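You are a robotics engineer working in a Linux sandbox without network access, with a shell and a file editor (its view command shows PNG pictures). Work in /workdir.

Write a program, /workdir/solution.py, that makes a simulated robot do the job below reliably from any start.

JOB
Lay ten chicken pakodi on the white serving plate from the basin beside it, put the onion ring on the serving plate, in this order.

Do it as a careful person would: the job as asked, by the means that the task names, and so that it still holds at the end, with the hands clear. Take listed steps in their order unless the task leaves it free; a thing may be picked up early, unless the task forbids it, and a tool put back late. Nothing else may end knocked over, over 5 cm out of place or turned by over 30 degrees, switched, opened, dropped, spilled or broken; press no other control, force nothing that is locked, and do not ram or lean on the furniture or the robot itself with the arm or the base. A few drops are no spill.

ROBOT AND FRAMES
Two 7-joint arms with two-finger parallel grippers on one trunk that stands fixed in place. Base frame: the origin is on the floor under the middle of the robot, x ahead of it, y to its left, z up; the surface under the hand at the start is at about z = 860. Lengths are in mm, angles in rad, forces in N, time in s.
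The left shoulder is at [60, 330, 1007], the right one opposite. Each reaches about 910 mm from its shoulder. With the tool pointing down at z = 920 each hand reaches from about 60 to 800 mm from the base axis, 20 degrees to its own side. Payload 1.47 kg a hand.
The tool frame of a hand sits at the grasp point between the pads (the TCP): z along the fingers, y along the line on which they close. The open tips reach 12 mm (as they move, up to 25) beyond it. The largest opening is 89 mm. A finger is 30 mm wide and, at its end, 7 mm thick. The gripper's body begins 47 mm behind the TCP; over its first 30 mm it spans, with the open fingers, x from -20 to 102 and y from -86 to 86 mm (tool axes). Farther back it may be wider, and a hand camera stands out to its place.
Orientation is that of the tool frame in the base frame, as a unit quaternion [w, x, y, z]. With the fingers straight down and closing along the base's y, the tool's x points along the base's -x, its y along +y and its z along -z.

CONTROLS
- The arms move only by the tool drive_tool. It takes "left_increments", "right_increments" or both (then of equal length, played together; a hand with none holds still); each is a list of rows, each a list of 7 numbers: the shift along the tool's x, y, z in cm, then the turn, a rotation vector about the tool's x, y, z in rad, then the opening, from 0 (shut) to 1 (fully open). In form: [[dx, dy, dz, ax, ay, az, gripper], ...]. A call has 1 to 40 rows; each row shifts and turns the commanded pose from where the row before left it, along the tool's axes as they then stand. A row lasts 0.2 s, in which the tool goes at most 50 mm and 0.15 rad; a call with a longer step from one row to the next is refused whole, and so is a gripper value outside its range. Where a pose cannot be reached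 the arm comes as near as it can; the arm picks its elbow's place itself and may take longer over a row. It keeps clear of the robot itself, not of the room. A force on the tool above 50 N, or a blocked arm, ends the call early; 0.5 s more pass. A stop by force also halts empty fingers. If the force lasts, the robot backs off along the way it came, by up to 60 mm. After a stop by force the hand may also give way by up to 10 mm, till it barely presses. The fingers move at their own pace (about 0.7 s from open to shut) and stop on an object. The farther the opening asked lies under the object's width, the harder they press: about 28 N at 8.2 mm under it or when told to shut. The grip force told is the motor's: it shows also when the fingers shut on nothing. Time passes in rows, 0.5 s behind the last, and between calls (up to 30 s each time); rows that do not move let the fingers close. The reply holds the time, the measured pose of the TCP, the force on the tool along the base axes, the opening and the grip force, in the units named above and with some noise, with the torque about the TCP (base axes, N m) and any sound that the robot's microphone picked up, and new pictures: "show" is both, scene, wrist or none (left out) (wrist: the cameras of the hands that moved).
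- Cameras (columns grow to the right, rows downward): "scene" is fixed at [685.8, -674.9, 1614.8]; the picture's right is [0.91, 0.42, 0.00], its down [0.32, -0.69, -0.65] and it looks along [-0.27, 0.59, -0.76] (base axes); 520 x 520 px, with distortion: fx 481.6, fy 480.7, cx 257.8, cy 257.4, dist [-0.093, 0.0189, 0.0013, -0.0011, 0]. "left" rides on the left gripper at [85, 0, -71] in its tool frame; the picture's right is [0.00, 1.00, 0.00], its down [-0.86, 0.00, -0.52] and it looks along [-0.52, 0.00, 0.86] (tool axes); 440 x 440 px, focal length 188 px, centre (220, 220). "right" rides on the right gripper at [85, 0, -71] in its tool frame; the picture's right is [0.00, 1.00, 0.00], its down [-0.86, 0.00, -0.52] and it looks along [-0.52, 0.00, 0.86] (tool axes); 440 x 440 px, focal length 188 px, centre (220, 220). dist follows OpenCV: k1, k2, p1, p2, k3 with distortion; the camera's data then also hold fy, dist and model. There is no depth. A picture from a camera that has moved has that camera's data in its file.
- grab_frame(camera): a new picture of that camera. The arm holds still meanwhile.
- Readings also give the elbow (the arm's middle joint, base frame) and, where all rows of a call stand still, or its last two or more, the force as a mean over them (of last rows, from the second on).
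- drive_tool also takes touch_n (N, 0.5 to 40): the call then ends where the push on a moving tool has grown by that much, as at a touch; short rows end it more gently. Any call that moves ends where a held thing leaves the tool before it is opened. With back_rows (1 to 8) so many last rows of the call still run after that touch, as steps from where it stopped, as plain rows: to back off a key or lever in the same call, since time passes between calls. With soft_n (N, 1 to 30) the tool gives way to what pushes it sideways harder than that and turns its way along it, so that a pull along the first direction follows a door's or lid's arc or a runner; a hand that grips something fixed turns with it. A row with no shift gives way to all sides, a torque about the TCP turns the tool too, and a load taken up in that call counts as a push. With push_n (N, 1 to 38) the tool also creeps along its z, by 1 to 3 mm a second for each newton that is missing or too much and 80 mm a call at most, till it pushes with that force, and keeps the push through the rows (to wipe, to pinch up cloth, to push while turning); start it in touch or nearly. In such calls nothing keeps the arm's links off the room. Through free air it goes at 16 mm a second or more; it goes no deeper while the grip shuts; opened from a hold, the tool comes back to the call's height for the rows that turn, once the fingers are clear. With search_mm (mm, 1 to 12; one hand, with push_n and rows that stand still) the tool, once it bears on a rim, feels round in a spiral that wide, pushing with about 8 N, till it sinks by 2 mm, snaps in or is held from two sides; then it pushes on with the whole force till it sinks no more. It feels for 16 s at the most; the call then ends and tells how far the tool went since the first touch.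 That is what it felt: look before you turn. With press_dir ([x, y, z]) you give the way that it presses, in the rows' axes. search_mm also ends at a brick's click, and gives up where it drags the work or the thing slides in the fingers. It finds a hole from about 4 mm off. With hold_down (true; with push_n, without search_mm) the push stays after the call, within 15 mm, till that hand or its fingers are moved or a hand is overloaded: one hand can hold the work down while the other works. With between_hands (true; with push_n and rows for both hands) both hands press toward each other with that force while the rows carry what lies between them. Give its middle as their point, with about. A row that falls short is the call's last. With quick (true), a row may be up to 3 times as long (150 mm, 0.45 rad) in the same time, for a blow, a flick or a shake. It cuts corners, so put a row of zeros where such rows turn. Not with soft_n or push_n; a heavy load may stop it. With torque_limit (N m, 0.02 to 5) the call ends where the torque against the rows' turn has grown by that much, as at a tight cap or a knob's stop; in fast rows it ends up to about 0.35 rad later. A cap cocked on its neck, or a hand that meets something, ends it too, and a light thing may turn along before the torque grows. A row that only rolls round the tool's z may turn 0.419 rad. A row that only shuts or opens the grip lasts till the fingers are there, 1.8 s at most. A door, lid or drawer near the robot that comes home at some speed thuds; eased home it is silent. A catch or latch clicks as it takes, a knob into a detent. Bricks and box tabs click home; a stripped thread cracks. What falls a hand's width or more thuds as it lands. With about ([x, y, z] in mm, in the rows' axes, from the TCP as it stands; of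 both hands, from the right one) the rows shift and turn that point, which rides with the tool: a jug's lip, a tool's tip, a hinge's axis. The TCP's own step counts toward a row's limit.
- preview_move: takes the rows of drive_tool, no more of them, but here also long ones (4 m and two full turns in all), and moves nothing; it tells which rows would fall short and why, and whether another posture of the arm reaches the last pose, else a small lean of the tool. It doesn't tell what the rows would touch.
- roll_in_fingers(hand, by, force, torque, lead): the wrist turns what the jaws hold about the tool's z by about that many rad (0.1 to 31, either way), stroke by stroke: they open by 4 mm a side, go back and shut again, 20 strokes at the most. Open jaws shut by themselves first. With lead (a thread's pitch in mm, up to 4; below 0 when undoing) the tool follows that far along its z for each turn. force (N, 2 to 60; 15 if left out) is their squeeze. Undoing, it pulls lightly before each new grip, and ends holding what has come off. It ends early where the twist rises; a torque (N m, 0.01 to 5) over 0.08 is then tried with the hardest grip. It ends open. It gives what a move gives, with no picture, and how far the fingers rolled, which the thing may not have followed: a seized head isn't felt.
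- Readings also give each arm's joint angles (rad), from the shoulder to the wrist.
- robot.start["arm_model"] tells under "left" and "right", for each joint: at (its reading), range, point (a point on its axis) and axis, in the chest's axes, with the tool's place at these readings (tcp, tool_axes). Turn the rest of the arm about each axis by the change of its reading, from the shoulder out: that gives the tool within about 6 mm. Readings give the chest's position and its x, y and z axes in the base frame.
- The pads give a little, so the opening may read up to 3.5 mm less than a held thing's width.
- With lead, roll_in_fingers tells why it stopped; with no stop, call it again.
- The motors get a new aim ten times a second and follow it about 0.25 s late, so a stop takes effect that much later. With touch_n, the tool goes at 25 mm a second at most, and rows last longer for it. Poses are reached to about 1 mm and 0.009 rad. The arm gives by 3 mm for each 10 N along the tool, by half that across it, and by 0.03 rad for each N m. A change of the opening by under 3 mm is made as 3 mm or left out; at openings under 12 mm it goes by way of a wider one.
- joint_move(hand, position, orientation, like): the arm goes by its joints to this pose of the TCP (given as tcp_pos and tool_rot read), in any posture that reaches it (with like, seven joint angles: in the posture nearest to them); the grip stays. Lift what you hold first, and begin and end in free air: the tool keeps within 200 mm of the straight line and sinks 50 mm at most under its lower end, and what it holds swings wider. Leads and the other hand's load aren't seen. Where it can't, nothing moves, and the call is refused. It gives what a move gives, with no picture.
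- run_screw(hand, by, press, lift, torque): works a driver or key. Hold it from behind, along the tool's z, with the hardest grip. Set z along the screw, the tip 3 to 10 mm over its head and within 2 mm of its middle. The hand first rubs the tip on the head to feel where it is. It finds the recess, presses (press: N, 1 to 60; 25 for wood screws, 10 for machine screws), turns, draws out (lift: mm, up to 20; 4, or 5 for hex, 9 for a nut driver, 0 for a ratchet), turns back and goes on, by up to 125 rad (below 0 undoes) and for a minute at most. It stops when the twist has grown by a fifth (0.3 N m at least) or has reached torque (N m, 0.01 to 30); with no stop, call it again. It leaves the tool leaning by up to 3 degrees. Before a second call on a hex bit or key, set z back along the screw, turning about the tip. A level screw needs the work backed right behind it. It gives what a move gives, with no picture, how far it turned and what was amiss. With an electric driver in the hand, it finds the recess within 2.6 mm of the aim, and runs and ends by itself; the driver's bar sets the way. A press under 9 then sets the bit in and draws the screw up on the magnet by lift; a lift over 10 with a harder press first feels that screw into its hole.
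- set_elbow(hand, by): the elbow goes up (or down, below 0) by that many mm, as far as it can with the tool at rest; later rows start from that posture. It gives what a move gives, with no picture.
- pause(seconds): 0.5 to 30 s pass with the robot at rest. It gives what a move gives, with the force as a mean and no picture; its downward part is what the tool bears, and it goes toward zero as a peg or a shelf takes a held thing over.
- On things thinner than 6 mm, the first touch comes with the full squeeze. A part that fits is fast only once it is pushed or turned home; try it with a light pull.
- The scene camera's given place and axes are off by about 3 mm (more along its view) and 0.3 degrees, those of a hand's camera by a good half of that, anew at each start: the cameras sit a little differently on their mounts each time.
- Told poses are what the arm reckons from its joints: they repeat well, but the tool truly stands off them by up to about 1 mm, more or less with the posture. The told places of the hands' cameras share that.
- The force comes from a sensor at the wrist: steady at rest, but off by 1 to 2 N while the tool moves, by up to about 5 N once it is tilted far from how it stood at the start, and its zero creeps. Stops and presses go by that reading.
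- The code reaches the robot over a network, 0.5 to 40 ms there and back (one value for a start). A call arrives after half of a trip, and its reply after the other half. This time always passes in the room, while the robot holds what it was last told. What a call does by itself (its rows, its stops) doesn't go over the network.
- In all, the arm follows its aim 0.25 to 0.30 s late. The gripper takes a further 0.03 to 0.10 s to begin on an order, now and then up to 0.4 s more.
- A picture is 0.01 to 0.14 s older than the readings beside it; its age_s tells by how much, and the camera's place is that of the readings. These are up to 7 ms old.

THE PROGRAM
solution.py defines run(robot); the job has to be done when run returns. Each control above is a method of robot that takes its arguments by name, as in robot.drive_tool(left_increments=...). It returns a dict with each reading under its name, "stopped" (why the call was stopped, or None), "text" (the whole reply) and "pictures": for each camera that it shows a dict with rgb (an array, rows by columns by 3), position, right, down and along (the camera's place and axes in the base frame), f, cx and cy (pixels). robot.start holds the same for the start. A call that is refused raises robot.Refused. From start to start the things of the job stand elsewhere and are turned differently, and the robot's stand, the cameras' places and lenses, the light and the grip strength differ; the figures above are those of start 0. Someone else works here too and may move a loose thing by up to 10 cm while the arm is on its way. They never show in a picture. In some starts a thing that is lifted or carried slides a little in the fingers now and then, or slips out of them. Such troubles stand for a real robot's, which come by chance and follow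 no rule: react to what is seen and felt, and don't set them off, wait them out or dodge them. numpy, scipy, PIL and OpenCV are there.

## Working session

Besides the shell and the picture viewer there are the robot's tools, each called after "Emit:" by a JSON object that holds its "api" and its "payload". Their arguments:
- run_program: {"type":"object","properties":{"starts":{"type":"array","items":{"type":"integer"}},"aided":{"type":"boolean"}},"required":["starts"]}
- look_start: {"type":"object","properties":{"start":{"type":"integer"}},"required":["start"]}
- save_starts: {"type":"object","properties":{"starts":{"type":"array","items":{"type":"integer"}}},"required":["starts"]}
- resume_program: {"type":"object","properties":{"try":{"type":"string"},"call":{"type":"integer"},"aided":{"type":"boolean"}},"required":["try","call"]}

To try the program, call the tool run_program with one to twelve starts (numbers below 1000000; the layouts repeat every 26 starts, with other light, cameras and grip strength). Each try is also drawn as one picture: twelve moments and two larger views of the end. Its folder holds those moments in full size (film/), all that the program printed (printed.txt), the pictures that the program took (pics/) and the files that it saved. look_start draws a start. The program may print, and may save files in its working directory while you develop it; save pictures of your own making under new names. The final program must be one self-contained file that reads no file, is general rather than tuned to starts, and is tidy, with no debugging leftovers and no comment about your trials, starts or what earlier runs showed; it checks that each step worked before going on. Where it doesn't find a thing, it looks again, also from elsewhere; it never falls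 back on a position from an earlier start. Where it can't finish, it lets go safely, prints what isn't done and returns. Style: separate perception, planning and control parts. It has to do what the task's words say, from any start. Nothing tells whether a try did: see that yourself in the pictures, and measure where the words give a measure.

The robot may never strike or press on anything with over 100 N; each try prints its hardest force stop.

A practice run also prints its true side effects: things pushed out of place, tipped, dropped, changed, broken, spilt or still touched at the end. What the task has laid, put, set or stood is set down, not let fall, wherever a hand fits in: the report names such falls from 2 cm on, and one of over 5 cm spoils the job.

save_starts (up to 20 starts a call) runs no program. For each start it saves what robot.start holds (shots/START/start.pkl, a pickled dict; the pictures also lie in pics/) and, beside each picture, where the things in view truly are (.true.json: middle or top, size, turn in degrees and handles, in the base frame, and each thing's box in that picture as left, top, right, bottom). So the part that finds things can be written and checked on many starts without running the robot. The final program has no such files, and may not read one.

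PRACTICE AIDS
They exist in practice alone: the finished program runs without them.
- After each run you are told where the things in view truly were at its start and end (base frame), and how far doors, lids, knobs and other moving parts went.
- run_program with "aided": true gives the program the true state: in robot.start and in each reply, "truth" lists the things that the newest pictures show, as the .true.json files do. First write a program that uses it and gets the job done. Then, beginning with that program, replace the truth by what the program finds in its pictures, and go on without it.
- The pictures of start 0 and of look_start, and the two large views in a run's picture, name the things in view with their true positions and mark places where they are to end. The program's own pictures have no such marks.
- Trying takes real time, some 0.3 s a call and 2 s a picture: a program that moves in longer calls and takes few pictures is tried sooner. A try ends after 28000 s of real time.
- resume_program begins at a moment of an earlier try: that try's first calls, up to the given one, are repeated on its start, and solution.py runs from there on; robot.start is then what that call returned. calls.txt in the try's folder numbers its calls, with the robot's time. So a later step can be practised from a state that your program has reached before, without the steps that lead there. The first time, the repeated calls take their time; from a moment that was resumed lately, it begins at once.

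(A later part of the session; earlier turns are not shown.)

```bash
cd /workdir && cat dev/src/3a_reach.py dev/src/3b_grasp.py dev/src/3c_place.py dev/src/3d_rake.py
```

```text
# ----------------------------------------------------------------------------
# Planning
# ----------------------------------------------------------------------------


def heading(side, position):
    return heading_of(np.asarray(position)[..., :2] - SHOULDER[side][:2])


def span(side, position):
    return np.linalg.norm(position[:2] - SHOULDER[side][:2])


def reach_left(side, position, axes):
    """How much farther the wrist could stretch; below zero the pose is out of reach."""
    fingers = axes[..., 2]
    arm = position - WRIST_BEHIND * fingers - SHOULDER[side]
    along = (arm * fingers).sum(-1)
    across = np.linalg.norm(arm - along[..., None] * fingers, axis=-1)
    return WRIST_REACH - np.hypot(along, across - WRIST_ASIDE)


def in_reach(side, pose):
    return reach_left(side, pose.position, pose.axes) >= 0


def leaned_into_reach(side, pose):
    """The pose with its fingers leaned away from the shoulder as far as the reach demands."""
    away = direction(heading(side, pose.position))
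    for _ in range(40):
        if in_reach(side, pose):
            break
        pose = replace(pose, lean=pose.lean + 0.03 * away)
    return pose


def viewing_pose(side, camera, twist=0.0):
    """A pose that puts the hand's camera at `camera`, with what lies below it in clear sight."""
    yaw = heading(side, camera) + twist
    lean = 0.2 * direction(yaw)
    pose = Pose(camera - tool_axes(yaw, lean) @ CAMERA_IN_TOOL, yaw, lean)
    return leaned_into_reach(side, pose)


LEANS = ((0.0, 1), (0.13, 6), (0.26, 12), (0.4, 12), (0.53, 16), (0.66, 16), (0.8, 20), (0.95, 20))


class Surroundings:
    """What the hand has to keep clear of near `centre`: the counter, the dishes and loose things."""

    HALF, CELL = 135.0, np.array([1.25, 1.25, 2.0], np.float32)

    def __init__(self, dishes, centre, covers):
        self.dishes = dishes
        self.corner = at_height(centre[:2] - self.HALF, COUNTER_Z).astype(np.float32)
        self.shape = np.ceil(np.array([2 * self.HALF, 2 * self.HALF, 84.0]) / self.CELL).astype(np.int32)
        tops = np.full(self.shape[:2], -1)
        for cover in covers:
            x, y, z = self.cells(cover)
            np.maximum.at(tops, (x, y), z)
        solid = np.arange(self.shape[2])[:, None, None] <= tops
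        self.gaps = np.where(solid, 1.0 - self.distances_to(~solid), self.distances_to(solid)).transpose(1, 2, 0)

    def distances_to(self, marked):
        """For cells indexed [z, x, y]: the distance to the nearest marked one."""
        level = [cv2.distanceTransform(np.uint8(~layer), cv2.DIST_L2, cv2.DIST_MASK_PRECISE) for layer in marked]
        squares = np.minimum(self.CELL[0] * np.array(level), 99.0) ** 2
        heights = self.CELL[2] * np.arange(len(marked), dtype=np.float32)[:, None, None]
        return np.sqrt([(squares + (heights - z) ** 2).min(0) for z in heights])

    def cells(self, points):
        cells = ((points - self.corner) / self.CELL + 0.5).astype(np.int32)
        return tuple(np.clip(cells[..., i], 0, self.shape[i] - 1) for i in range(3))

    def from_things(self, points):
        """The distance from the loose things; below zero, how deep inside one."""
        return self.gaps[self.cells(points)]

    def from_dishes(self, points):
        return np.minimum.reduce([points[..., 2] - COUNTER_Z] + [dish.clearance(points) for dish in self.dishes])

    def hand_is_clear(self, pose, opening):
        """Whether the hand behind its fingertips has room at the pose and on its way out."""
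        probes = hand_probes(hand_parts(opening) + [CAMERA_HOUSING], 4)
        points = np.vstack([pose.backed(back).to_base(probes) for back in np.linspace(0, APPROACH, 7)])
        return self.from_dishes(points).min() > 5.0 and self.from_things(points).min() > 3.0


def hand_probes(parts, count):
    """Points along the edges of the hand's parts, behind the fingers' thin ends."""
    shares = np.linspace(0, 1, count)[:, None, None, None]
    points = np.vstack([(part[:, None] * shares + part * (1 - shares)).reshape(-1, 3) for part in parts])
    return np.unique(points[points[:, 2] < -15.0].round(), axis=0)


def finger_probes(jaw):
    """Points on the thin end of the finger on side `jaw` (1 or -1), from the middle of its pad's tip."""
    return (1, jaw, 1) * np.vstack([
        box(np.linspace(-PAD_HALF_WIDTH, PAD_HALF_WIDTH, 6), (0, PAD_THICKNESS), (0,)),
        box((-PAD_HALF_WIDTH, PAD_HALF_WIDTH), (0, PAD_THICKNESS), (-15,)),
        box((-RIB_HALF_WIDTH, RIB_HALF_WIDTH), (RIB_THICKNESS,), (-RIB_START, -22)),
        box((0,), (0,), (-15,))])


def rotated(axes, points):
    """Rows of points [n, point] given along axes [n], as offsets in the base frame."""
    return (points @ np.swapaxes(axes, -1, -2)).astype(np.float32)


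def usable_yaws(side, position, yaw, period):
    """The yaws, `period` apart from the given one, that the wrist allows; the easiest first."""
    facing = heading(side, position)
    twists = (yaw - facing) % period + period * np.arange(-2, 1)
    return [facing + twist for twist in sorted(twists, key=abs) if abs(twist) <= MAX_TWIST]


def can_approach(side, position, axes):
    return np.minimum(reach_left(side, position, axes), reach_left(side, position - APPROACH * axes[..., 2], axes)) > 0


@dataclass(frozen=True)
class Grasp:
    piece: Piece
    pose: Pose
    opening: float
    width: float
    score: float

    @property
    def load(self):
        """The piece's body in the tool frame, once the jaws have centred it."""
        body = self.pose.to_tool(self.piece.centre + self.piece.body)
        return body - (0, (body[:, 1].max() + body[:, 1].min()) / 2, 0)


def attitudes(side, centre, room, yaws, spare=0.0):
    """The yaws, leans and tool axes with which the hand's body could get down to `centre`,
    and `spare` mm farther out as well."""
    away = heading(side, centre)
    leans = [size * direction(away + i * 2 * np.pi / count) for size, count in LEANS for i in range(count)]
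    yaws, leans = (np.array(column) for column in zip(*product(yaws, leans)))
    axes = tool_axes(yaws, leans)
    positions = centre - 17.0 * axes[..., 2]
    body = positions[:, None] + rotated(axes, hand_probes(hand_parts(45.0)[:-1], 1))
    farther = positions + at_height(spare * direction(away), 0)
    keep = can_approach(side, farther, axes) & (room.from_dishes(body).min(1) > 0)
    return yaws[keep], leans[keep], axes[keep]


def jaw_contacts(body, axes):
    """For each attitude: where the two jaws would meet the body, as [attitude, jaw, xyz] along the tool."""
    local = body @ axes
    contacts = []
    for jaw in (1, -1):
        outmost = (jaw * local[..., 1]).max(1)
        weights = np.exp((jaw * local[..., 1] - outmost[:, None]) / 2.0)
        contact = (weights[..., None] * local).sum(1) / weights.sum(1)[:, None]
        contact[:, 1] = jaw * outmost
        contacts.append(contact)
    return np.stack(contacts, 1)


def fit_finger(room, centre, axes, touching, jaw):
    """For pad tips that would just touch the piece: the best gap to leave, and its worth."""
    gaps = np.array([0.5, 2.5, 4.0, 6.0, 9.0])
    at_piece = centre.astype(np.float32) + rotated(axes, touching[:, None] + finger_probes(jaw))
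    worths = []
    for gap in gaps:
        points = at_piece + (jaw * gap * axes[:, None, :, 1]).astype(np.float32)
        things, dishes = room.from_things(points).min(1), room.from_dishes(points).min(1)
        worth = 0.5 * np.minimum(things, 5.0) + 0.9 * np.minimum(things, 2.0) + 0.4 * np.minimum(dishes, 4.0)
        worths.append(np.where((things > -2.5) & (dishes > 1.5), worth - 0.08 * gap, -np.inf))
    return gaps[np.argmax(worths, 0)], np.max(worths, 0)


def piece_grasps(side, piece, room, spare, count):
    """The best `count` grasps whose fingers fit round the piece. The rest of the hand is only roughly checked."""
    yaws, leans, axes = attitudes(side, piece.centre, room, np.arange(24) * np.pi / 24, spare)
    contacts = jaw_contacts(piece.body, axes)
    widths = contacts[:, 0, 1] - contacts[:, 1, 1]
    skews = abs(contacts[:, 0, 0] - contacts[:, 1, 0]) / widths
    pitches, rolls = abs(axes[:, 2, 0]), abs(axes[:, 2, 1])
    steepness = np.maximum(np.linalg.norm(leans, axis=1) - 0.66, 0.0)
    costs = 7 * skews + 3 * pitches + 6 * rolls + 6 * steepness + 0.08 * widths + len(piece.surface) / 700
    options = np.array(list(product(np.flatnonzero((widths < 70) & (skews < 0.5) & (rolls < 0.36)),
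                                    (-13, -9, -4.5, 0, 4.5, 9, 13), (2.0, 4.5, 7.0, 10.0)))).reshape(-1, 3)
    index, slides, depths = options[:, 0].astype(int), options[:, 1], options[:, 2]
    off_pad = abs(contacts[index, :, 0] - slides[:, None]).max(1)
    scores = (0.5 * np.minimum(depths, 9.0) + 0.4 * np.minimum(depths, 5.0) - costs[index]
              - 0.016 * slides ** 2 - 0.1 * off_pad - 0.4 * np.maximum(off_pad - 13.0, 0.0))
    pads = contacts[index, :, 1]
    for i, jaw in enumerate((1, -1)):
        alive = np.isfinite(scores) & (off_pad < 20.0)
        touching = np.column_stack([slides, pads[:, i], depths])[alive]
        gaps, worths = fit_finger(room, piece.centre, axes[index[alive]], touching, jaw)
        pads[alive, i] += jaw * gaps
        scores[alive] += worths
        scores[~alive] = -np.inf
    for i in np.argsort(-scores)[:min(count, np.isfinite(scores).sum())]:
        attitude, width = index[i], widths[index[i]]
        position = piece.centre + axes[attitude] @ (slides[i], pads[i].mean(), depths[i] - tip_length(width))
        for yaw in usable_yaws(side, position, yaws[attitude], np.pi):
            yield Grasp(piece, Pose(position, yaw, leans[attitude]), pads[i, 0] - pads[i, 1], width, scores[i])


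def neighbour_cost(grasp, pieces):
    """A cost for other pieces that the closing jaws would sweep or pinch."""
    cost = 0.0
    for piece in pieces:
        if piece is not grasp.piece and np.linalg.norm(piece.centre - grasp.piece.centre) < 75.0:
            x, y, z = grasp.pose.to_tool(piece.surface).T
            y = y[(abs(x) < PAD_HALF_WIDTH) & (abs(y) < grasp.opening / 2) & (z < tip_length(grasp.width))]
            if len(y):
                cost += 0.04 * np.sum(abs(y) > grasp.width / 2 - 2.0) + 0.5 * max(np.ptp(y) + 8.0 - grasp.width, 0.0)
    return cost


def tries_at(piece, failed, kind):
    return [old for old in failed if isinstance(old, kind) and np.linalg.norm(old.piece.centre - piece.centre) < 10.0]


def plan_grasp(side, pieces, room, failed, spare=0.0):
    """The best grasp among the pieces; those like the `failed` ones come last."""
    def rated(grasp):
        handicap = sum(2.0 + 4.0 * (abs(np.sin(old.pose.yaw - grasp.pose.yaw)) < 0.3)
                       for old in tries_at(grasp.piece, failed, Grasp))
        return replace(grasp, score=grasp.score - handicap - neighbour_cost(grasp, pieces))

    grasps = [rated(grasp) for piece in pieces for grasp in piece_grasps(side, piece, room, spare, 480 // len(pieces))]
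    for grasp in sorted(grasps, key=lambda grasp: -grasp.score):
        if can_approach(side, grasp.pose.position, grasp.pose.axes) and room.hand_is_clear(grasp.pose, grasp.opening):
            return grasp
    return None


@dataclass(frozen=True)
class Placement:
    """At `pose` the load touches the dish; neighbours may stop it up to `perch` higher."""
    pose: Pose
    perch: float


def outmost_points(body):
    """The body's outmost points in directions spread all round."""
    spread = [(*np.cos(rise) * direction(angle), np.sin(rise))
              for rise, count in ((-1.57, 1), (-1.2, 6), (-0.7, 10), (0.0, 24), (0.6, 6))
              for angle in np.arange(count) * 2 * np.pi / count]
    return body[np.unique((body @ np.array(spread).T).argmax(0))]


def plan_placement(side, grasp, opening, dish, room, spot_cost, tilt_cost, failed):
    """Where to set the held thing down: on a free part of the dish, else where it is least crowded.

    Poses like the `failed` ones are left out, and each of them asks for more room.
    """
    middle = (grasp.load.max(0) + grasp.load.min(0)) / 2
    load = outmost_points((grasp.load - middle) @ grasp.pose.axes.T) @ grasp.pose.axes
    fingers = np.vstack([finger_probes(jaw) + (0, jaw * opening / 2, tip_length(grasp.width)) for jaw in (1, -1)])
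    probes = np.vstack([load, fingers - middle])
    spots = level_grid(dish.base, dish.pile_radius, dish.floor + 8.0, 4.0).reshape(-1, 3)
    spots = spots[(dish.distance(spots) < dish.lay_radius) & (room.from_things(spots) > 4.0)]
    on_slope = np.clip((dish.distance(spots) - dish.floor_radius) / 28.0 + 0.5, 0.0, 1.0)
    with_slope = min(dish.slope, 0.33) * on_slope[:, None] * direction(heading_of(spots - dish.base))
    facing, margin, found = heading(side, dish.base), 4.0 * len(failed), []
    for twist, (share, stretch) in product(np.linspace(-2.0, 2.0, 21), ((1, 0), (0.5, 0), (0.7, 0.2), (0, 0.15))):
        yaw = facing + twist
        ideal = turn_about_up(yaw - grasp.pose.yaw)[:2, :2] @ grasp.pose.lean + with_slope
        leans = share * ideal + stretch * direction(facing)
        axes = tool_axes(yaw, leans)
        points = spots[:, None] + rotated(axes, probes)
        needed = dish.height(points) - points[..., 2]
        rise = needed.max(1)
        points[..., 2] += rise[:, None]
        positions, outlines = spots + np.outer(rise, UP) - axes @ middle, points[:, :len(load)]
        gaps, nearest = room.from_things(points).min(1), room.from_things(outlines).min(1)
        fall = rise - needed[:, :len(load)].max(1)
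        overhang = dish.distance(outlines).max(1) - dish.pile_radius
        costs = (spot_cost(outlines) + tilt_cost * np.linalg.norm(leans - ideal, axis=1) + 0.4 * fall
                 - 0.5 * np.minimum(gaps, 2.0 + margin) - 2.0 * np.minimum(gaps, 0.0) + 0.15 * np.clip(nearest, 0, 25)
                 + 0.25 * np.maximum(overhang + 14.0, 0.0) + 0.25 * abs(twist)
                 + 8.0 * np.maximum(np.linalg.norm(leans, axis=1) - 0.45, 0.0))
        fits = ((fall < 10.0) & (overhang < -4.0)
                & can_approach(side, positions + 20 * UP, axes) & (reach_left(side, positions, axes) > 0))
        for old in failed:
            fits &= (np.linalg.norm(positions - old.position, axis=1) > 15.0) | (abs(yaw - old.yaw) > 0.7)
        found += [(costs[i], Placement(Pose(positions[i], yaw, leans[i]), np.clip(-4.0 * gaps[i], 0.0, 28.0)))
                  for i in np.flatnonzero(fits)[np.argsort(costs[fits])][:25]]
    for _, place in sorted(found, key=itemgetter(0)):
        if room.hand_is_clear(place.pose.shifted(place.perch * UP), opening):
            return place
    return None


def ring_spot(side, plate):
    """The place on the plate that is kept free for the ring: towards the arm that brings it."""
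    return at_height(plate.base[:2] - 42.0 * direction(heading(side, plate.base)), plate.floor)


def ring_side(ring, plate):
    """The arm that has the least to stretch for the ring and the plate, and at any rate reaches the ring."""
    def stretch(side):
        return span(side, ring) > FARTHEST_GRASP, max(span(side, ring), span(side, ring_spot(side, plate)))
    return min(SHOULDER, key=stretch)


def away_from(kept_free, plate):
    """A cost for outlines that fills the plate from the far side and leaves room for the ring and two fingers."""
    axes = turn_about_up(heading_of(plate.base - kept_free))

    def cost(outlines):
        ahead, aside, _ = np.moveaxis((outlines - kept_free) @ axes, -1, 0)
        distance = np.hypot(ahead, np.maximum(abs(aside) - 12.0, 0.0)).min(1)
        return 0.06 * np.hypot(ahead.mean(1) - 112.0, aside.mean(1)) + 0.6 * np.maximum(30.0 - distance, 0.0)
    return cost


def towards_middle(dish):
    def cost(outlines):
        distance = dish.distance(outlines.mean(1))
        return 0.05 * distance + 0.6 * np.maximum(distance - 48.0, 0.0)
    return cost


@dataclass(frozen=True)
class Rake:
    """One finger is set behind a piece, `hooked` below its top, and draws it along `path` into the open."""
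    piece: Piece
    pose: Pose
    opening: float
    hooked: float
    path: tuple
    score: float


def ground_for(piece, basin, plate):
    """Where a stray piece is best drawn to: the plate if it lies on it, else the nearest open counter."""
    if plate.distance(piece.centre) < plate.radius - 5.0:
        return plate
    spots = level_grid(piece.centre, 200.0, COUNTER_Z, 10.0).reshape(-1, 3)
    spots = spots[(basin.distance(spots) > basin.radius + 75.0) & (plate.distance(spots) > plate.radius + 55.0)]
    return Dish.level(spots[np.argmin(np.linalg.norm(spots - piece.centre, axis=1) + 0.2 * spots[:, 0])])


def freeing_shifts(piece, pieces, dish):
    """Level shifts that give the piece more room or take it off the wall: (room round it then, shift)."""
    others = [other.cover[::3, :2] for other in pieces if other is not piece]
    tree = cKDTree(np.vstack(others + [np.full((1, 2), 1e4)]))
    spokes = direction(np.arange(20) * np.pi / 10)
    outline = piece.centre + piece.body[(piece.body[:, :2] @ spokes.T).argmax(0)]

    def gaps(shift):
        points = outline + shift
        return np.minimum(tree.query(points[:, :2])[0], dish.floor_radius + 2.0 - dish.distance(points))

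    def room(shift):
        return np.minimum(gaps(shift), 18.0).mean() - 0.5 * np.sum(gaps(shift / 2) < 1.5)

    found = []
    for angle in np.arange(24) * np.pi / 12:
        shifts = [at_height(length * direction(angle), 0.0) for length in (20.0, 30.0, 42.0, 55.0)]
        found.append(max(((room(shift) - 0.03 * np.linalg.norm(shift), shift) for shift in shifts), key=itemgetter(0)))
    least, offset = max(room(np.zeros(3)) + 2.0, 9.0), dish.distance(piece.centre)
    to_middle = heading_of(dish.base - piece.centre)
    inward = [at_height(35.0 * direction(to_middle + turn), 0.0) for turn in (-0.3, 0.0, 0.3)]
    return [entry for entry in found if entry[0] > least] + [(6.0, shift) for shift in inward if offset > 45.0]


def piece_rakes(side, piece, room, shift):
    """Ways to hook the piece from behind, the best first. The hook is the finger on the tool's +y side."""
    forward = shift / np.linalg.norm(shift)
    top = at_height(piece.centre, piece.centre[2] + piece.body[:, 2].max())
    back, front = (-piece.body @ forward).max(), (piece.body @ forward).max()
    yaws, leans, axes = attitudes(side, piece.centre + 8.0 * UP, room, [heading_of(forward) - np.pi / 2])
    options = np.array(list(product(range(len(axes)), back + np.arange(-12.0, 5.0, 2.0), np.arange(4.0, 19.0, 2.0))))
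    index, behind, hooked = options.reshape(-1, 3).T
    yaws, leans, axes = (column[index.astype(int)] for column in (yaws, leans, axes))
    rakes = []
    for slide, ahead in product((-7.0, 0.0, 7.0), (None, 6.0, 18.0)):
        openings = 0.0 * behind if ahead is None else np.minimum(behind + front + ahead, FULL_OPENING)
        faces = top - np.outer(behind, forward) - np.outer(hooked, UP) + slide * axes[..., 0]
        tips = faces + np.where(openings > 0, -openings / 2, PAD_THICKNESS)[:, None] * axes[..., 1]
        probes = np.hstack([finger_probes(jaw) + np.outer(openings / 2, (0, jaw, 0))[:, None] for jaw in (1, -1)])
        points = tips[:, None] + rotated(axes, probes)
        things, dishes = room.from_things(points).min(1), room.from_dishes(points).min(1)
        dishes_at_end = room.from_dishes(points + shift).min(1)
        scores = (0.6 * np.minimum(hooked, 14.0) + 0.8 * np.minimum(things, 3.0) + 0.4 * np.minimum(dishes, 3.0)
                  - 0.15 * abs(slide) - 2.0 * np.linalg.norm(leans, axis=1) - 4.0 * abs(axes[:, 2, 0]))
        fits = (things > 0.5) & (dishes > 1.2) & (dishes_at_end > 2.0)
        for i in np.flatnonzero(fits)[np.argsort(-scores[fits])][:12]:
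            position = tips[i] - tip_length(openings[i]) * axes[i, :, 2]
            sink = np.clip(dishes_at_end[i] - 4.0, 0.0, 0.3 * (np.linalg.norm(shift) - 6.0))
            for yaw in usable_yaws(side, position, yaws[i], np.pi):
                pose = Pose(position, yaw, leans[i])
                path = (pose.shifted(10.0 * forward), pose.shifted(shift + 4.0 * forward - sink * UP))
                rakes.append(Rake(piece, pose, openings[i], hooked[i], path, scores[i]))
    return sorted(rakes, key=lambda rake: -rake.score)[:40]


def plan_rake(side, pieces, dish, room, failed):
    """The most promising way to draw one piece clear of the wall and of its neighbours.

    A rake may drag the light dish along, so it should not go the way that the dish has already drifted.
    """
    def feasible(rake):
        return all(can_approach(side, pose.position, pose.axes) and room.hand_is_clear(pose, rake.opening)
                   for pose in (rake.pose, rake.path[-1]))

    def cost(piece, shift):
        drift = np.linalg.norm(dish.drift + 0.5 * shift)
        return len(piece.surface) / 700 + 4.0 * len(tries_at(piece, failed, Rake)) + 0.4 * max(drift - 28.0, 0.0)

    aims = [(0.7 * gain - cost(piece, shift), piece, shift)
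            for piece in pieces for gain, shift in freeing_shifts(piece, pieces, dish)]
    rakes = []
    for worth, piece, shift in sorted(aims, key=itemgetter(0), reverse=True):
        rake = next(filter(feasible, piece_rakes(side, piece, room, shift)), None)
        if rake is not None:
            rakes.append((worth + rake.score, rake))
        if len(rakes) == 16:
            break
    return max(rakes, key=itemgetter(0))[1] if rakes else None
```

```bash
cd /workdir && cat dev/src/4_control.py dev/src/4b_skills.py
```

```text
# ----------------------------------------------------------------------------
# Control
# ----------------------------------------------------------------------------


class Trouble(Exception):
    """The job cannot go on."""


class Arm:
    """One arm. It keeps track of the commanded pose, from which all rows are counted."""

    ROW_SHIFT, ROW_TURN, MAX_ROWS = 42.0, 0.14, 40

    def __init__(self, robot, side):
        self.robot, self.side = robot, side
        self.reading = robot.start
        self.opening = FULL_OPENING
        self.mount_error = np.zeros(3)
        self.load = self.last_carried_at = None
        model = robot.start["arm_model"][side]
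        self.senses = np.sign(np.array(model["axis"])[:, 2])
        twist = model["at"][6] * self.senses[6]
        self.pose = self.measured(heading(side, robot.start[side + "_tcp_pos"]) + twist)

    def measured(self, near_yaw):
        w, x, y, z = self.reading[self.side + "_tool_rot"]
        axes = Rotation.from_quat([x, y, z, w]).as_matrix()
        return Pose.from_axes(self.reading[self.side + "_tcp_pos"], axes, near_yaw)

    @property
    def width(self):
        return self.reading[self.side + "_width"]

    @property
    def holding(self):
        return self.load is not None

    def stopped_by(self, cause):
        return cause in (self.reading["stopped"] or "")

    def steps(self, waypoints, row_shift):
        poses, start = [], self.pose
        for end in waypoints:
            turn = abs(end.yaw - start.yaw) + np.linalg.norm(end.lean - start.lean)
            count = int(np.ceil(max(np.linalg.norm(end.position - start.position) / row_shift,
                                    turn / self.ROW_TURN, 1e-6)))
            poses += [start.towards(end, (i + 1) / count) for i in range(count)]
            start = end
        return poses

    def row(self, start, end):
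        turn = Rotation.from_matrix(start.axes.T @ end.axes).as_rotvec()
        return [*(start.to_tool(end.position) / 10).tolist(), *turn.tolist(), self.opening / FULL_OPENING]

    def drive(self, poses, **options):
        """Play one call's rows; tell whether the hand arrived at the last pose."""
        rows = [self.row(start, end) for start, end in zip([self.pose] + poses, poses)]
        self.reading = self.robot.drive_tool(**{self.side + "_increments": rows}, **options)
        if self.holding:
            self.last_carried_at = np.array(self.reading[self.side + "_tcp_pos"])
        if self.width < 10.0 or self.stopped_by("left the tool"):
            self.load = None
        goal = poses[-1]
        nearest = min(poses, key=lambda pose: np.linalg.norm(pose.position - self.reading[self.side + "_tcp_pos"]))
        actual = self.measured(nearest.yaw)
        turn = Rotation.from_matrix(goal.axes.T @ actual.axes).magnitude()
        arrived = (not self.reading["stopped"] and turn < 0.05
                   and np.linalg.norm(actual.position - goal.position) < 5.0)
        self.pose = goal.towards(self.measured(goal.yaw), 0.35) if arrived else actual
        return arrived

    def move(self, *waypoints, opening=None, row_shift=ROW_SHIFT, **options):
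        """Go through the waypoints on straight lines; tell whether the hand arrived."""
        if opening is not None:
            self.opening = float(np.clip(opening, 0.0, FULL_OPENING))
        poses = self.steps(waypoints, row_shift)
        return all(self.drive(poses[i:i + self.MAX_ROWS], **options)
                   for i in range(0, len(poses), self.MAX_ROWS))

    def set_opening(self, opening):
        """Move the fingers; tell whether the hand stayed in place."""
        return self.move(self.pose, opening=opening)

    def travel(self, goal, opening=None):
        """Go to `goal` over the top of the dishes."""
        above = [leaned_into_reach(self.side, replace(pose, position=at_height(pose.position, TRAVEL_Z)))
                 if pose.position[2] < TRAVEL_Z else pose for pose in (self.pose, goal)]
        return self.move(*above, goal, opening=opening)

    def ease_posture(self):
        """Over many moves the upper arm rolls and the shoulder nears its stop; undo that. The hand is empty."""
        if abs(self.reading[self.side + "_joint angles"][2]) < MAX_ARM_ROLL:
            return
        facing = heading(self.side, self.pose.position)
        high = Pose(at_height(SHOULDER[self.side][:2] + 450.0 * direction(facing), FREE_Z), facing, np.zeros(2))
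        upright = [float(facing * self.senses[0]), 0.0, 0.0, 1.8, 0.0, 1.8, 0.0]
        if self.travel(high):
            with suppress(self.robot.Refused):
                self.reading = self.robot.joint_move(hand=self.side, position=high.position.tolist(),
                                                     orientation=self.reading[self.side + "_tool_rot"], like=upright)
                self.pose = self.measured(facing)

    def look(self):
        picture = self.robot.grab_frame(camera=self.side)["pictures"][self.side]
        parts = hand_parts(self.width) + ([self.load] if self.holding else [])
        return View(picture, self.measured(self.pose.yaw), parts, self.mount_error)


def shoulder_aside(arm, here, across):
    """Move the hand in a small circle round `here`, so that a piece it rests against makes room."""
    circle = [here.shifted(across @ step) for step in ((0, 4), (3, 0), (0, -4), (-3, 0), (0, 0))]
    arm.move(*circle, row_shift=2.5, touch_n=6.0)


def enter(arm, pose):
    """Slide the fingers in from the pose's approach, feeling their way; tell how far short they stop."""
    def lack():
        return -pose.to_tool(arm.pose.position)[2]

    if arm.move(pose.backed(32.0), touch_n=3.0):
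        arm.move(pose, row_shift=2.5, touch_n=3.5)
        for _ in range(2):
            if DEEP_ENOUGH < lack() < 18.0:
                here = pose.backed(lack() + 0.5)
                shoulder_aside(arm, here, pose.axes[:, :2])
                arm.move(here, pose, row_shift=2.0, touch_n=3.5)
    return max(lack(), 0.0)


def withdraw(arm, distance):
    """Back out along the fingers."""
    arm.move(leaned_into_reach(arm.side, arm.pose.backed(max(distance, 0.0))), row_shift=14.0)


def take(arm, grasp):
    """Grip the piece and lift it; tell whether it was gripped. The hand is at the grasp's approach.

    A grip that pushes the hand away has the piece too far out, and is given up like one of the wrong width.
    """
    lack = enter(arm, grasp.pose)
    if lack < DEEP_ENOUGH:
        if arm.set_opening(0.0) and 0.55 * grasp.width < arm.width < grasp.width + 6.0:
            arm.load = grasp.load
        else:
            arm.set_opening(grasp.opening)
    gripped = arm.holding
    withdraw(arm, APPROACH - lack)
    return gripped


def rake(arm, plan):
    """Draw a piece into the open. The hand is at the rake's approach."""
    lack = enter(arm, plan.pose)
    if lack < max(plan.hooked - 4.0, DEEP_ENOUGH):
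        arm.move(*(pose.backed(lack) for pose in plan.path), row_shift=3.0, touch_n=3.0)
        arm.move(arm.pose.towards(plan.pose, 0.1))
    withdraw(arm, APPROACH - lack)


def set_down(arm, place, highest):
    """Lower the load and let go once it rests, at most `highest` over the dish; tell whether it did."""
    pose, lowest = place.pose, place.pose.shifted(-14.0 * UP)

    def height():
        return arm.pose.position[2] - pose.position[2]

    if arm.move(pose.shifted((18.0 + place.perch) * UP), row_shift=4.0, touch_n=1.5):
        arm.move(lowest, row_shift=1.0, touch_n=1.5)
    for _ in range(2):
        if arm.holding and 5.0 < height() < 24.0:
            here = pose.shifted((height() + 0.5) * UP)
            shoulder_aside(arm, here, turn_about_up(pose.yaw)[:, :2])
            if arm.holding:
                arm.move(here, lowest, row_shift=1.0, touch_n=1.5)
    rests = arm.holding and height() < (highest if arm.stopped_by("force") else -10.0)
    if rests:
        arm.set_opening(arm.width + RELEASE)
        arm.load = None
    withdraw(arm, APPROACH)
    return rests
```

```bash
cd /workdir && cp solution.py dev/final_032.py && cp -r dev/src dev/src_032 && python -c "import ast;ast.parse(open('solution.py').read())" && grep -c "INJECT\|truth\|pickle" solution.py
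```

```text
0
```

Emit:
{"api": "run_program", "payload": {"starts": [15610,15615,15617,15618,15620,15621,15624,15625,15609,15623]}}

```text
start 15610: the program ran to its end; ended at 868 s after 553 calls; force stops 0; side effects: none; picture: runs/032_start15610/film.png
truly, at the start (base frame, mm): serving plate middle [686.0, 204.0, 871.0], turned -86.0 degrees; chicken pakodi middle [718.0, -123.0, 877.0], turned 37.0 degrees; chicken pakodi middle [669.0, -37.0, 875.0], turned -163.0 degrees; chicken pakodi middle [611.0, -103.0, 875.0], turned -56.0 degrees; chicken pakodi middle [698.0, -66.0, 876.0], turned 150.0 degrees; chicken pakodi middle [619.0, -37.0, 876.0], turned -123.0 degrees; chicken pakodi middle [663.0, -118.0, 873.0], turned -14.0 degrees; chicken pakodi middle [659.0, -9.0, 885.0], turned -162.0 degrees; chicken pakodi middle [618.0, -138.0, 879.0], turned -5.0 degrees; chicken pakodi middle [698.0, -100.0, 883.0], turned 49.0 degrees; chicken pakodi middle [638.0, -98.0, 875.0], turned 55.0 degrees; chicken pakodi middle [685.0, -153.0, 880.0], turned 15.0 degrees; chicken pakodi middle [723.0, -43.0, 883.0], turned 129.0 degrees; onion ring middle [502.0, -422.0, 887.0], turned -108.0 degrees; onion slice middle [585.0, -341.0, 882.0], turned -152.0 degrees
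truly, at the end (base frame, mm): serving plate middle [686.0, 204.0, 871.0], turned -86.0 degrees; chicken pakodi middle [678.0, 274.0, 883.0], turned 111.0 degrees; chicken pakodi middle [695.0, 128.0, 882.0], turned -18.0 degrees; chicken pakodi middle [687.0, 243.0, 876.0], turned 26.0 degrees; chicken pakodi middle [738.0, 148.0, 883.0], turned 153.0 degrees; chicken pakodi middle [648.0, 240.0, 878.0], turned -138.0 degrees; chicken pakodi middle [710.0, 268.0, 877.0], turned -18.0 degrees; chicken pakodi middle [663.0, -61.0, 880.0], turned -160.0 degrees; chicken pakodi middle [763.0, 216.0, 885.0], turned -38.0 degrees; chicken pakodi middle [735.0, 204.0, 879.0], turned 131.0 degrees; chicken pakodi middle [736.0, 243.0, 878.0], turned 62.0 degrees; chicken pakodi middle [708.0, 173.0, 878.0], turned -111.0 degrees; chicken pakodi middle [722.0, -34.0, 882.0], turned 131.0 degrees; onion ring middle [652.0, 180.0, 872.0], turned -47.0 degrees; back burner knob middle [327.0, 645.0, 912.0], turned to 0.0 degrees (shut 0.0, open 150.0); onion slice middle [580.0, -426.0, 882.0], turned -20.0 degrees
truly, parts that move: middle table drawer slides from 0 (shut) to 330 (open) mm: 0 at the start, 0 to 0 on the way, 0 at the end; left table drawer slides from 0 (shut) to 330 (open) mm: 0 at the start, 0 to 0 on the way, 0 at the end; back burner knob turns from 0 (shut) to 150 (open) degrees: 0 at the start, 0 to 0 on the way, 0 at the end

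start 15615: the program ran to its end; ended at 768 s after 486 calls; force stops 0; side effects: none; picture: runs/032_start15615/film.png
truly, at the start (base frame, mm): serving plate middle [620.0, 250.0, 871.0], turned -90.0 degrees; chicken pakodi middle [705.0, -58.0, 877.0], turned 41.0 degrees; chicken pakodi middle [651.0, 25.0, 875.0], turned -159.0 degrees; chicken pakodi middle [597.0, -45.0, 875.0], turned -52.0 degrees; chicken pakodi middle [681.0, -2.0, 876.0], turned 154.0 degrees; chicken pakodi middle [601.0, 21.0, 876.0], turned -119.0 degrees; chicken pakodi middle [650.0, -57.0, 873.0], turned -11.0 degrees; chicken pakodi middle [639.0, 52.0, 885.0], turned -158.0 degrees; chicken pakodi middle [607.0, -80.0, 879.0], turned -1.0 degrees; chicken pakodi middle [684.0, -36.0, 883.0], turned 53.0 degrees; chicken pakodi middle [624.0, -39.0, 875.0], turned 59.0 degrees; chicken pakodi middle [675.0, -91.0, 880.0], turned 19.0 degrees; chicken pakodi middle [705.0, 22.0, 883.0], turned 133.0 degrees; onion ring middle [481.0, -345.0, 887.0], turned -113.0 degrees; onion slice middle [570.0, -271.0, 882.0], turned -157.0 degrees; onion slice middle [578.0, -310.0, 882.0], turned -117.0 degrees
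truly, at the end (base frame, mm): serving plate middle [622.0, 250.0, 871.0], turned -91.0 degrees; chicken pakodi middle [654.0, 239.0, 878.0], turned 46.0 degrees; chicken pakodi middle [658.0, 198.0, 878.0], turned 117.0 degrees; chicken pakodi middle [687.0, 268.0, 880.0], turned -25.0 degrees; chicken pakodi middle [690.0, 226.0, 882.0], turned 72.0 degrees; chicken pakodi middle [649.0, 321.0, 883.0], turned -32.0 degrees; chicken pakodi middle [636.0, 268.0, 874.0], turned 8.0 degrees; chicken pakodi middle [617.0, 181.0, 887.0], turned 170.0 degrees; chicken pakodi middle [608.0, -74.0, 879.0], turned -1.0 degrees; chicken pakodi middle [601.0, 300.0, 879.0], turned -138.0 degrees; chicken pakodi middle [661.0, 284.0, 877.0], turned 95.0 degrees; chicken pakodi middle [671.0, -85.0, 879.0], turned 19.0 degrees; chicken pakodi middle [559.0, 271.0, 887.0], turned -120.0 degrees; onion ring middle [601.0, 228.0, 872.0], turned 5.0 degrees; onion slice middle [558.0, -355.0, 882.0], turned -25.0 degrees; small chopping board middle [549.0, -390.0, 870.0], turned -115.0 degrees
truly, parts that move: left table drawer slides from 0 (shut) to 330 (open) mm: 0 at the start, 0 to 0 on the way, 0 at the end; middle table drawer slides from 0 (shut) to 330 (open) mm: 0 at the start, 0 to 0 on the way, 0 at the end

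start 15617: the program ran to its end; ended at 721 s after 452 calls; force stops 0; side effects: none; picture: runs/032_start15617/film.png
truly, at the start (base frame, mm): serving plate middle [661.0, 293.0, 871.0], turned -87.0 degrees; chicken pakodi middle [657.0, -32.0, 877.0], turned 39.0 degrees; chicken pakodi middle [606.0, 53.0, 875.0], turned -161.0 degrees; chicken pakodi middle [550.0, -15.0, 875.0], turned -54.0 degrees; chicken pakodi middle [636.0, 25.0, 876.0], turned 151.0 degrees; chicken pakodi middle [556.0, 51.0, 876.0], turned -121.0 degrees; chicken pakodi middle [603.0, -28.0, 873.0], turned -13.0 degrees; chicken pakodi middle [595.0, 81.0, 885.0], turned -160.0 degrees; chicken pakodi middle [558.0, -49.0, 879.0], turned -3.0 degrees; chicken pakodi middle [637.0, -9.0, 883.0], turned 51.0 degrees; chicken pakodi middle [577.0, -9.0, 875.0], turned 57.0 degrees; chicken pakodi middle [626.0, -63.0, 880.0], turned 17.0 degrees; chicken pakodi middle [660.0, 49.0, 883.0], turned 131.0 degrees; onion ring middle [519.0, -336.0, 887.0], turned -85.0 degrees; onion slice middle [563.0, -228.0, 882.0], turned -128.0 degrees; onion slice middle [589.0, -259.0, 882.0], turned -89.0 degrees
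truly, at the end (base frame, mm): serving plate middle [662.0, 293.0, 871.0], turned -87.0 degrees; chicken pakodi middle [667.0, -34.0, 877.0], turned 52.0 degrees; chicken pakodi middle [710.0, 352.0, 882.0], turned 107.0 degrees; chicken pakodi middle [722.0, 289.0, 878.0], turned -9.0 degrees; chicken pakodi middle [687.0, 236.0, 879.0], turned 140.0 degrees; chicken pakodi middle [718.0, 250.0, 882.0], turned 126.0 degrees; chicken pakodi middle [635.0, 247.0, 874.0], turned 51.0 degrees; chicken pakodi middle [673.0, 279.0, 881.0], turned -142.0 degrees; chicken pakodi middle [687.0, 326.0, 878.0], turned 78.0 degrees; chicken pakodi middle [658.0, 358.0, 882.0], turned -26.0 degrees; chicken pakodi middle [735.0, 311.0, 883.0], turned -9.0 degrees; chicken pakodi middle [630.0, -58.0, 877.0], turned 18.0 degrees; chicken pakodi middle [629.0, 215.0, 897.0], turned -105.0 degrees; onion ring middle [633.0, 298.0, 872.0], turned 77.0 degrees; onion slice middle [592.0, -308.0, 882.0], turned 4.0 degrees; onion slice middle [563.0, -228.0, 882.0], turned -128.0 degrees
truly, parts that move: middle table drawer slides from 0 (shut) to 330 (open) mm: 0 at the start, 0 to 0 on the way, 0 at the end

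start 15618: the program ran to its end; ended at 649 s after 423 calls; force stops 0; side effects: none; picture: runs/032_start15618/film.png
truly, at the start (base frame, mm): serving plate middle [620.0, 300.0, 871.0], turned -90.0 degrees; chicken pakodi middle [626.0, -8.0, 877.0], turned 41.0 degrees; chicken pakodi middle [572.0, 75.0, 875.0], turned -159.0 degrees; chicken pakodi middle [518.0, 5.0, 875.0], turned -52.0 degrees; chicken pakodi middle [602.0, 48.0, 876.0], turned 154.0 degrees; chicken pakodi middle [522.0, 71.0, 876.0], turned -119.0 degrees; chicken pakodi middle [571.0, -6.0, 873.0], turned -11.0 degrees; chicken pakodi middle [560.0, 102.0, 885.0], turned -158.0 degrees; chicken pakodi middle [528.0, -29.0, 879.0], turned -1.0 degrees; chicken pakodi middle [605.0, 14.0, 883.0], turned 53.0 degrees; chicken pakodi middle [545.0, 12.0, 875.0], turned 59.0 degrees; chicken pakodi middle [596.0, -40.0, 880.0], turned 19.0 degrees; chicken pakodi middle [625.0, 72.0, 883.0], turned 133.0 degrees; onion ring middle [479.0, -340.0, 887.0], turned -103.0 degrees; onion slice middle [554.0, -251.0, 882.0], turned -146.0 degrees; pakodi basin middle [571.0, 30.0, 904.0], turned -90.0 degrees
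truly, at the end (base frame, mm): serving plate middle [622.0, 300.0, 871.0], turned -90.0 degrees; chicken pakodi middle [629.0, -13.0, 877.0], turned 57.0 degrees; chicken pakodi middle [635.0, 321.0, 876.0], turned -175.0 degrees; chicken pakodi middle [675.0, 338.0, 879.0], turned 66.0 degrees; chicken pakodi middle [635.0, 260.0, 877.0], turned -166.0 degrees; chicken pakodi middle [681.0, 273.0, 881.0], turned -20.0 degrees; chicken pakodi middle [605.0, 339.0, 873.0], turned 0.0 degrees; chicken pakodi middle [588.0, 241.0, 886.0], turned 153.0 degrees; chicken pakodi middle [696.0, 305.0, 884.0], turned -76.0 degrees; chicken pakodi middle [656.0, 362.0, 884.0], turned 102.0 degrees; chicken pakodi middle [667.0, 306.0, 876.0], turned 58.0 degrees; chicken pakodi middle [595.0, -39.0, 879.0], turned 20.0 degrees; chicken pakodi middle [606.0, 372.0, 891.0], turned -116.0 degrees; onion ring middle [583.0, 310.0, 872.0], turned 23.0 degrees; onion slice middle [557.0, -336.0, 882.0], turned -14.0 degrees; small chopping board middle [554.0, -372.0, 870.0], turned -105.0 degrees
truly, parts that move: middle table drawer slides from 0 (shut) to 330 (open) mm: 0 at the start, 0 to 0 on the way, 0 at the end

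start 15620: the program ran to its end; ended at 773 s after 495 calls; force stops 0; side effects: none; picture: runs/032_start15620/film.png
truly, at the start (base frame, mm): serving plate middle [689.0, 406.0, 871.0], turned -85.0 degrees; chicken pakodi middle [742.0, 82.0, 877.0], turned 44.0 degrees; chicken pakodi middle [685.0, 162.0, 875.0], turned -156.0 degrees; chicken pakodi middle [634.0, 90.0, 875.0], turned -49.0 degrees; chicken pakodi middle [716.0, 137.0, 876.0], turned 156.0 degrees; chicken pakodi middle [635.0, 156.0, 876.0], turned -116.0 degrees; chicken pakodi middle [688.0, 81.0, 873.0], turned -8.0 degrees; chicken pakodi middle [672.0, 189.0, 885.0], turned -156.0 degrees; chicken pakodi middle [645.0, 56.0, 879.0], turned 1.0 degrees; chicken pakodi middle [720.0, 103.0, 883.0], turned 56.0 degrees; chicken pakodi middle [661.0, 97.0, 875.0], turned 62.0 degrees; chicken pakodi middle [714.0, 48.0, 880.0], turned 22.0 degrees; chicken pakodi middle [738.0, 162.0, 883.0], turned 135.0 degrees; onion ring middle [539.0, -242.0, 887.0], turned -101.0 degrees; onion slice middle [611.0, -151.0, 882.0], turned -145.0 degrees; onion slice middle [627.0, -188.0, 882.0], turned -105.0 degrees
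truly, at the end (base frame, mm): serving plate middle [691.0, 403.0, 871.0], turned -85.0 degrees; chicken pakodi middle [708.0, 351.0, 878.0], turned 43.0 degrees; chicken pakodi middle [662.0, 460.0, 878.0], turned -164.0 degrees; chicken pakodi middle [764.0, 399.0, 882.0], turned -19.0 degrees; chicken pakodi middle [670.0, 349.0, 882.0], turned 116.0 degrees; chicken pakodi middle [745.0, 452.0, 882.0], turned -68.0 degrees; chicken pakodi middle [708.0, 389.0, 873.0], turned 7.0 degrees; chicken pakodi middle [676.0, 186.0, 882.0], turned -156.0 degrees; chicken pakodi middle [713.0, 465.0, 881.0], turned 84.0 degrees; chicken pakodi middle [743.0, 367.0, 883.0], turned 85.0 degrees; chicken pakodi middle [735.0, 412.0, 876.0], turned 97.0 degrees; chicken pakodi middle [703.0, 44.0, 877.0], turned 17.0 degrees; chicken pakodi middle [694.0, 425.0, 884.0], turned -88.0 degrees; onion ring middle [648.0, 406.0, 872.0], turned -7.0 degrees; lemon middle [654.0, -401.0, 908.0]; small chopping board middle [615.0, -272.0, 870.0], turned -103.0 degrees
truly, parts that move: middle table drawer slides from 0 (shut) to 330 (open) mm: 0 at the start, 0 to 0 on the way, 0 at the end

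start 15621: the program ran to its end; ended at 713 s after 468 calls; force stops 0; side effects: none; picture: runs/032_start15621/film.png
truly, at the start (base frame, mm): serving plate middle [620.0, 400.0, 871.0], turned -90.0 degrees; chicken pakodi middle [696.0, 83.0, 877.0], turned 43.0 degrees; chicken pakodi middle [640.0, 165.0, 875.0], turned -157.0 degrees; chicken pakodi middle [588.0, 93.0, 875.0], turned -50.0 degrees; chicken pakodi middle [671.0, 139.0, 876.0], turned 155.0 degrees; chicken pakodi middle [590.0, 159.0, 876.0], turned -117.0 degrees; chicken pakodi middle [641.0, 83.0, 873.0], turned -9.0 degrees; chicken pakodi middle [627.0, 191.0, 885.0], turned -157.0 degrees; chicken pakodi middle [599.0, 59.0, 879.0], turned 0.0 degrees; chicken pakodi middle [674.0, 105.0, 883.0], turned 55.0 degrees; chicken pakodi middle [615.0, 101.0, 875.0], turned 61.0 degrees; chicken pakodi middle [667.0, 50.0, 880.0], turned 21.0 degrees; chicken pakodi middle [693.0, 164.0, 883.0], turned 134.0 degrees; onion ring middle [499.0, -231.0, 887.0], turned -95.0 degrees; lemon middle [630.0, -378.0, 908.0]; bottle cap middle [770.0, -558.0, 1053.0], turned -70.0 degrees
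truly, at the end (base frame, mm): serving plate middle [623.0, 395.0, 871.0], turned -89.0 degrees; chicken pakodi middle [615.0, 416.0, 878.0], turned -70.0 degrees; chicken pakodi middle [646.0, 383.0, 876.0], turned 158.0 degrees; chicken pakodi middle [691.0, 367.0, 882.0], turned -54.0 degrees; chicken pakodi middle [623.0, 456.0, 880.0], turned -126.0 degrees; chicken pakodi middle [666.0, 434.0, 879.0], turned 148.0 degrees; chicken pakodi middle [578.0, 448.0, 878.0], turned 51.0 degrees; chicken pakodi middle [660.0, 340.0, 885.0], turned -117.0 degrees; chicken pakodi middle [601.0, 66.0, 879.0], turned -2.0 degrees; chicken pakodi middle [620.0, 346.0, 880.0], turned 33.0 degrees; chicken pakodi middle [680.0, 398.0, 877.0], turned 82.0 degrees; chicken pakodi middle [665.0, 57.0, 877.0], turned 19.0 degrees; chicken pakodi middle [591.0, 319.0, 892.0], turned -53.0 degrees; onion ring middle [585.0, 387.0, 872.0], turned -35.0 degrees; lemon middle [630.0, -378.0, 908.0]; small chopping board middle [578.0, -253.0, 870.0], turned -97.0 degrees

start 15624: the program ran to its end; ended at 845 s after 528 calls; force stops 0; side effects: none; picture: runs/032_start15624/film.png
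truly, at the start (base frame, mm): serving plate middle [670.0, 400.0, 871.0], turned -90.0 degrees; chicken pakodi middle [733.0, 62.0, 877.0], turned 37.0 degrees; chicken pakodi middle [685.0, 148.0, 875.0], turned -163.0 degrees; chicken pakodi middle [627.0, 83.0, 875.0], turned -56.0 degrees; chicken pakodi middle [714.0, 119.0, 876.0], turned 149.0 degrees; chicken pakodi middle [635.0, 148.0, 876.0], turned -123.0 degrees; chicken pakodi middle [679.0, 67.0, 873.0], turned -15.0 degrees; chicken pakodi middle [676.0, 176.0, 885.0], turned -163.0 degrees; chicken pakodi middle [634.0, 48.0, 879.0], turned -6.0 degrees; chicken pakodi middle [714.0, 85.0, 883.0], turned 49.0 degrees; chicken pakodi middle [654.0, 87.0, 875.0], turned 55.0 degrees; chicken pakodi middle [701.0, 32.0, 880.0], turned 15.0 degrees; chicken pakodi middle [739.0, 142.0, 883.0], turned 128.0 degrees; onion ring middle [556.0, -251.0, 887.0], turned -81.0 degrees; onion slice middle [593.0, -142.0, 882.0], turned -125.0 degrees; onion slice middle [621.0, -171.0, 882.0], turned -86.0 degrees
truly, at the end (base frame, mm): serving plate middle [671.0, 399.0, 871.0], turned -90.0 degrees; chicken pakodi middle [673.0, 364.0, 878.0], turned 79.0 degrees; chicken pakodi middle [630.0, 462.0, 882.0], turned -136.0 degrees; chicken pakodi middle [741.0, 383.0, 882.0], turned -42.0 degrees; chicken pakodi middle [652.0, 337.0, 880.0], turned 129.0 degrees; chicken pakodi middle [734.0, 431.0, 882.0], turned -100.0 degrees; chicken pakodi middle [692.0, 422.0, 874.0], turned -81.0 degrees; chicken pakodi middle [676.0, 179.0, 882.0], turned -169.0 degrees; chicken pakodi middle [710.0, 457.0, 883.0], turned 56.0 degrees; chicken pakodi middle [702.0, 354.0, 880.0], turned -123.0 degrees; chicken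 pakodi middle [710.0, 392.0, 876.0], turned 123.0 degrees; chicken pakodi middle [672.0, 455.0, 878.0], turned -46.0 degrees; chicken pakodi middle [738.0, 145.0, 882.0], turned 127.0 degrees; onion ring middle [642.0, 390.0, 872.0], turned 42.0 degrees
truly, parts that move: middle table drawer slides from 0 (shut) to 330 (open) mm: 0 at the start, 0 to 0 on the way, 0 at the end; left table drawer slides from 0 (shut) to 330 (open) mm: 0 at the start, 0 to 0 on the way, 0 at the end

start 15625: the program ran to its end; ended at 602 s after 395 calls; force stops 0; side effects: none; picture: runs/032_start15625/film.png
truly, at the start (base frame, mm): serving plate middle [634.0, 351.0, 871.0], turned -87.0 degrees; chicken pakodi middle [704.0, 25.0, 877.0], turned 40.0 degrees; chicken pakodi middle [651.0, 109.0, 875.0], turned -159.0 degrees; chicken pakodi middle [596.0, 39.0, 875.0], turned -52.0 degrees; chicken pakodi middle [681.0, 82.0, 876.0], turned 153.0 degrees; chicken pakodi middle [601.0, 105.0, 876.0], turned -120.0 degrees; chicken pakodi middle [649.0, 28.0, 873.0], turned -11.0 degrees; chicken pakodi middle [639.0, 136.0, 885.0], turned -159.0 degrees; chicken pakodi middle [606.0, 5.0, 879.0], turned -2.0 degrees; chicken pakodi middle [683.0, 48.0, 883.0], turned 53.0 degrees; chicken pakodi middle [623.0, 46.0, 875.0], turned 59.0 degrees; chicken pakodi middle [674.0, -7.0, 880.0], turned 19.0 degrees; chicken pakodi middle [705.0, 106.0, 883.0], turned 132.0 degrees; onion ring middle [480.0, -304.0, 887.0], turned -75.0 degrees; onion slice middle [505.0, -191.0, 882.0], turned -119.0 degrees; onion slice middle [550.0, -207.0, 886.0], turned -169.0 degrees
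truly, at the end (base frame, mm): serving plate middle [635.0, 351.0, 871.0], turned -87.0 degrees; chicken pakodi middle [708.0, 25.0, 877.0], turned 42.0 degrees; chicken pakodi middle [659.0, 335.0, 876.0], turned -143.0 degrees; chicken pakodi middle [704.0, 327.0, 882.0], turned -56.0 degrees; chicken pakodi middle [651.0, 373.0, 877.0], turned 177.0 degrees; chicken pakodi middle [685.0, 405.0, 882.0], turned -92.0 degrees; chicken pakodi middle [686.0, 305.0, 878.0], turned 126.0 degrees; chicken pakodi middle [659.0, 296.0, 890.0], turned 77.0 degrees; chicken pakodi middle [712.0, 364.0, 887.0], turned -40.0 degrees; chicken pakodi middle [642.0, 415.0, 881.0], turned -44.0 degrees; chicken pakodi middle [688.0, 357.0, 876.0], turned 108.0 degrees; chicken pakodi middle [674.0, -3.0, 879.0], turned 20.0 degrees; chicken pakodi middle [613.0, 289.0, 886.0], turned 161.0 degrees; onion ring middle [603.0, 351.0, 872.0], turned 21.0 degrees; onion slice middle [547.0, -264.0, 882.0], turned 13.0 degrees; onion slice middle [505.0, -191.0, 882.0], turned -119.0 degrees
truly, parts that move: middle table drawer slides from 0 (shut) to 330 (open) mm: 0 at the start, 0 to 0 on the way, 0 at the end; left table drawer slides from 0 (shut) to 330 (open) mm: 0 at the start, 0 to 0 on the way, 0 at the end

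start 15609: the simulator could not run this start; take another

start 15623: the program ran to its end; ended at 635 s after 432 calls; force stops 0; side effects: none; picture: runs/032_start15623/film.png
truly, at the start (base frame, mm): serving plate middle [620.0, 300.0, 871.0], turned -90.0 degrees; chicken pakodi middle [668.0, -23.0, 877.0], turned 42.0 degrees; chicken pakodi middle [612.0, 58.0, 875.0], turned -158.0 degrees; chicken pakodi middle [560.0, -13.0, 875.0], turned -51.0 degrees; chicken pakodi middle [643.0, 32.0, 876.0], turned 155.0 degrees; chicken pakodi middle [562.0, 53.0, 876.0], turned -118.0 degrees; chicken pakodi middle [613.0, -23.0, 873.0], turned -9.0 degrees; chicken pakodi middle [600.0, 85.0, 885.0], turned -157.0 degrees; chicken pakodi middle [570.0, -47.0, 879.0], turned 0.0 degrees; chicken pakodi middle [646.0, -2.0, 883.0], turned 54.0 degrees; chicken pakodi middle [587.0, -6.0, 875.0], turned 60.0 degrees; chicken pakodi middle [638.0, -57.0, 880.0], turned 20.0 degrees; chicken pakodi middle [666.0, 57.0, 883.0], turned 134.0 degrees; onion ring middle [508.0, -315.0, 887.0], turned -110.0 degrees; onion slice middle [593.0, -237.0, 882.0], turned -154.0 degrees; pakodi basin middle [612.0, 13.0, 904.0], turned -89.0 degrees
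truly, at the end (base frame, mm): serving plate middle [620.0, 301.0, 871.0], turned -89.0 degrees; chicken pakodi middle [670.0, -30.0, 877.0], turned 61.0 degrees; chicken pakodi middle [636.0, 318.0, 876.0], turned -164.0 degrees; chicken pakodi middle [672.0, 332.0, 876.0], turned 64.0 degrees; chicken pakodi middle [628.0, 253.0, 877.0], turned -140.0 degrees; chicken pakodi middle [672.0, 259.0, 881.0], turned 121.0 degrees; chicken pakodi middle [601.0, 343.0, 874.0], turned -18.0 degrees; chicken pakodi middle [618.0, 373.0, 888.0], turned 66.0 degrees; chicken pakodi middle [694.0, 303.0, 885.0], turned -55.0 degrees; chicken pakodi middle [653.0, 360.0, 883.0], turned 106.0 degrees; chicken pakodi middle [667.0, 297.0, 876.0], turned 147.0 degrees; chicken pakodi middle [637.0, -57.0, 879.0], turned 22.0 degrees; chicken pakodi middle [578.0, 244.0, 888.0], turned 158.0 degrees; onion ring middle [588.0, 301.0, 872.0], turned -7.0 degrees; small chopping board middle [578.0, -357.0, 870.0], turned -112.0 degrees; onion slice middle [585.0, -321.0, 882.0], turned -22.0 degrees
truly, parts that move: middle table drawer slides from 0 (shut) to 330 (open) mm: 0 at the start, 0 to 0 on the way, 0 at the end; left table drawer slides from 0 (shut) to 330 (open) mm: 0 at the start, 0 to 0 on the way, 0 at the end
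```

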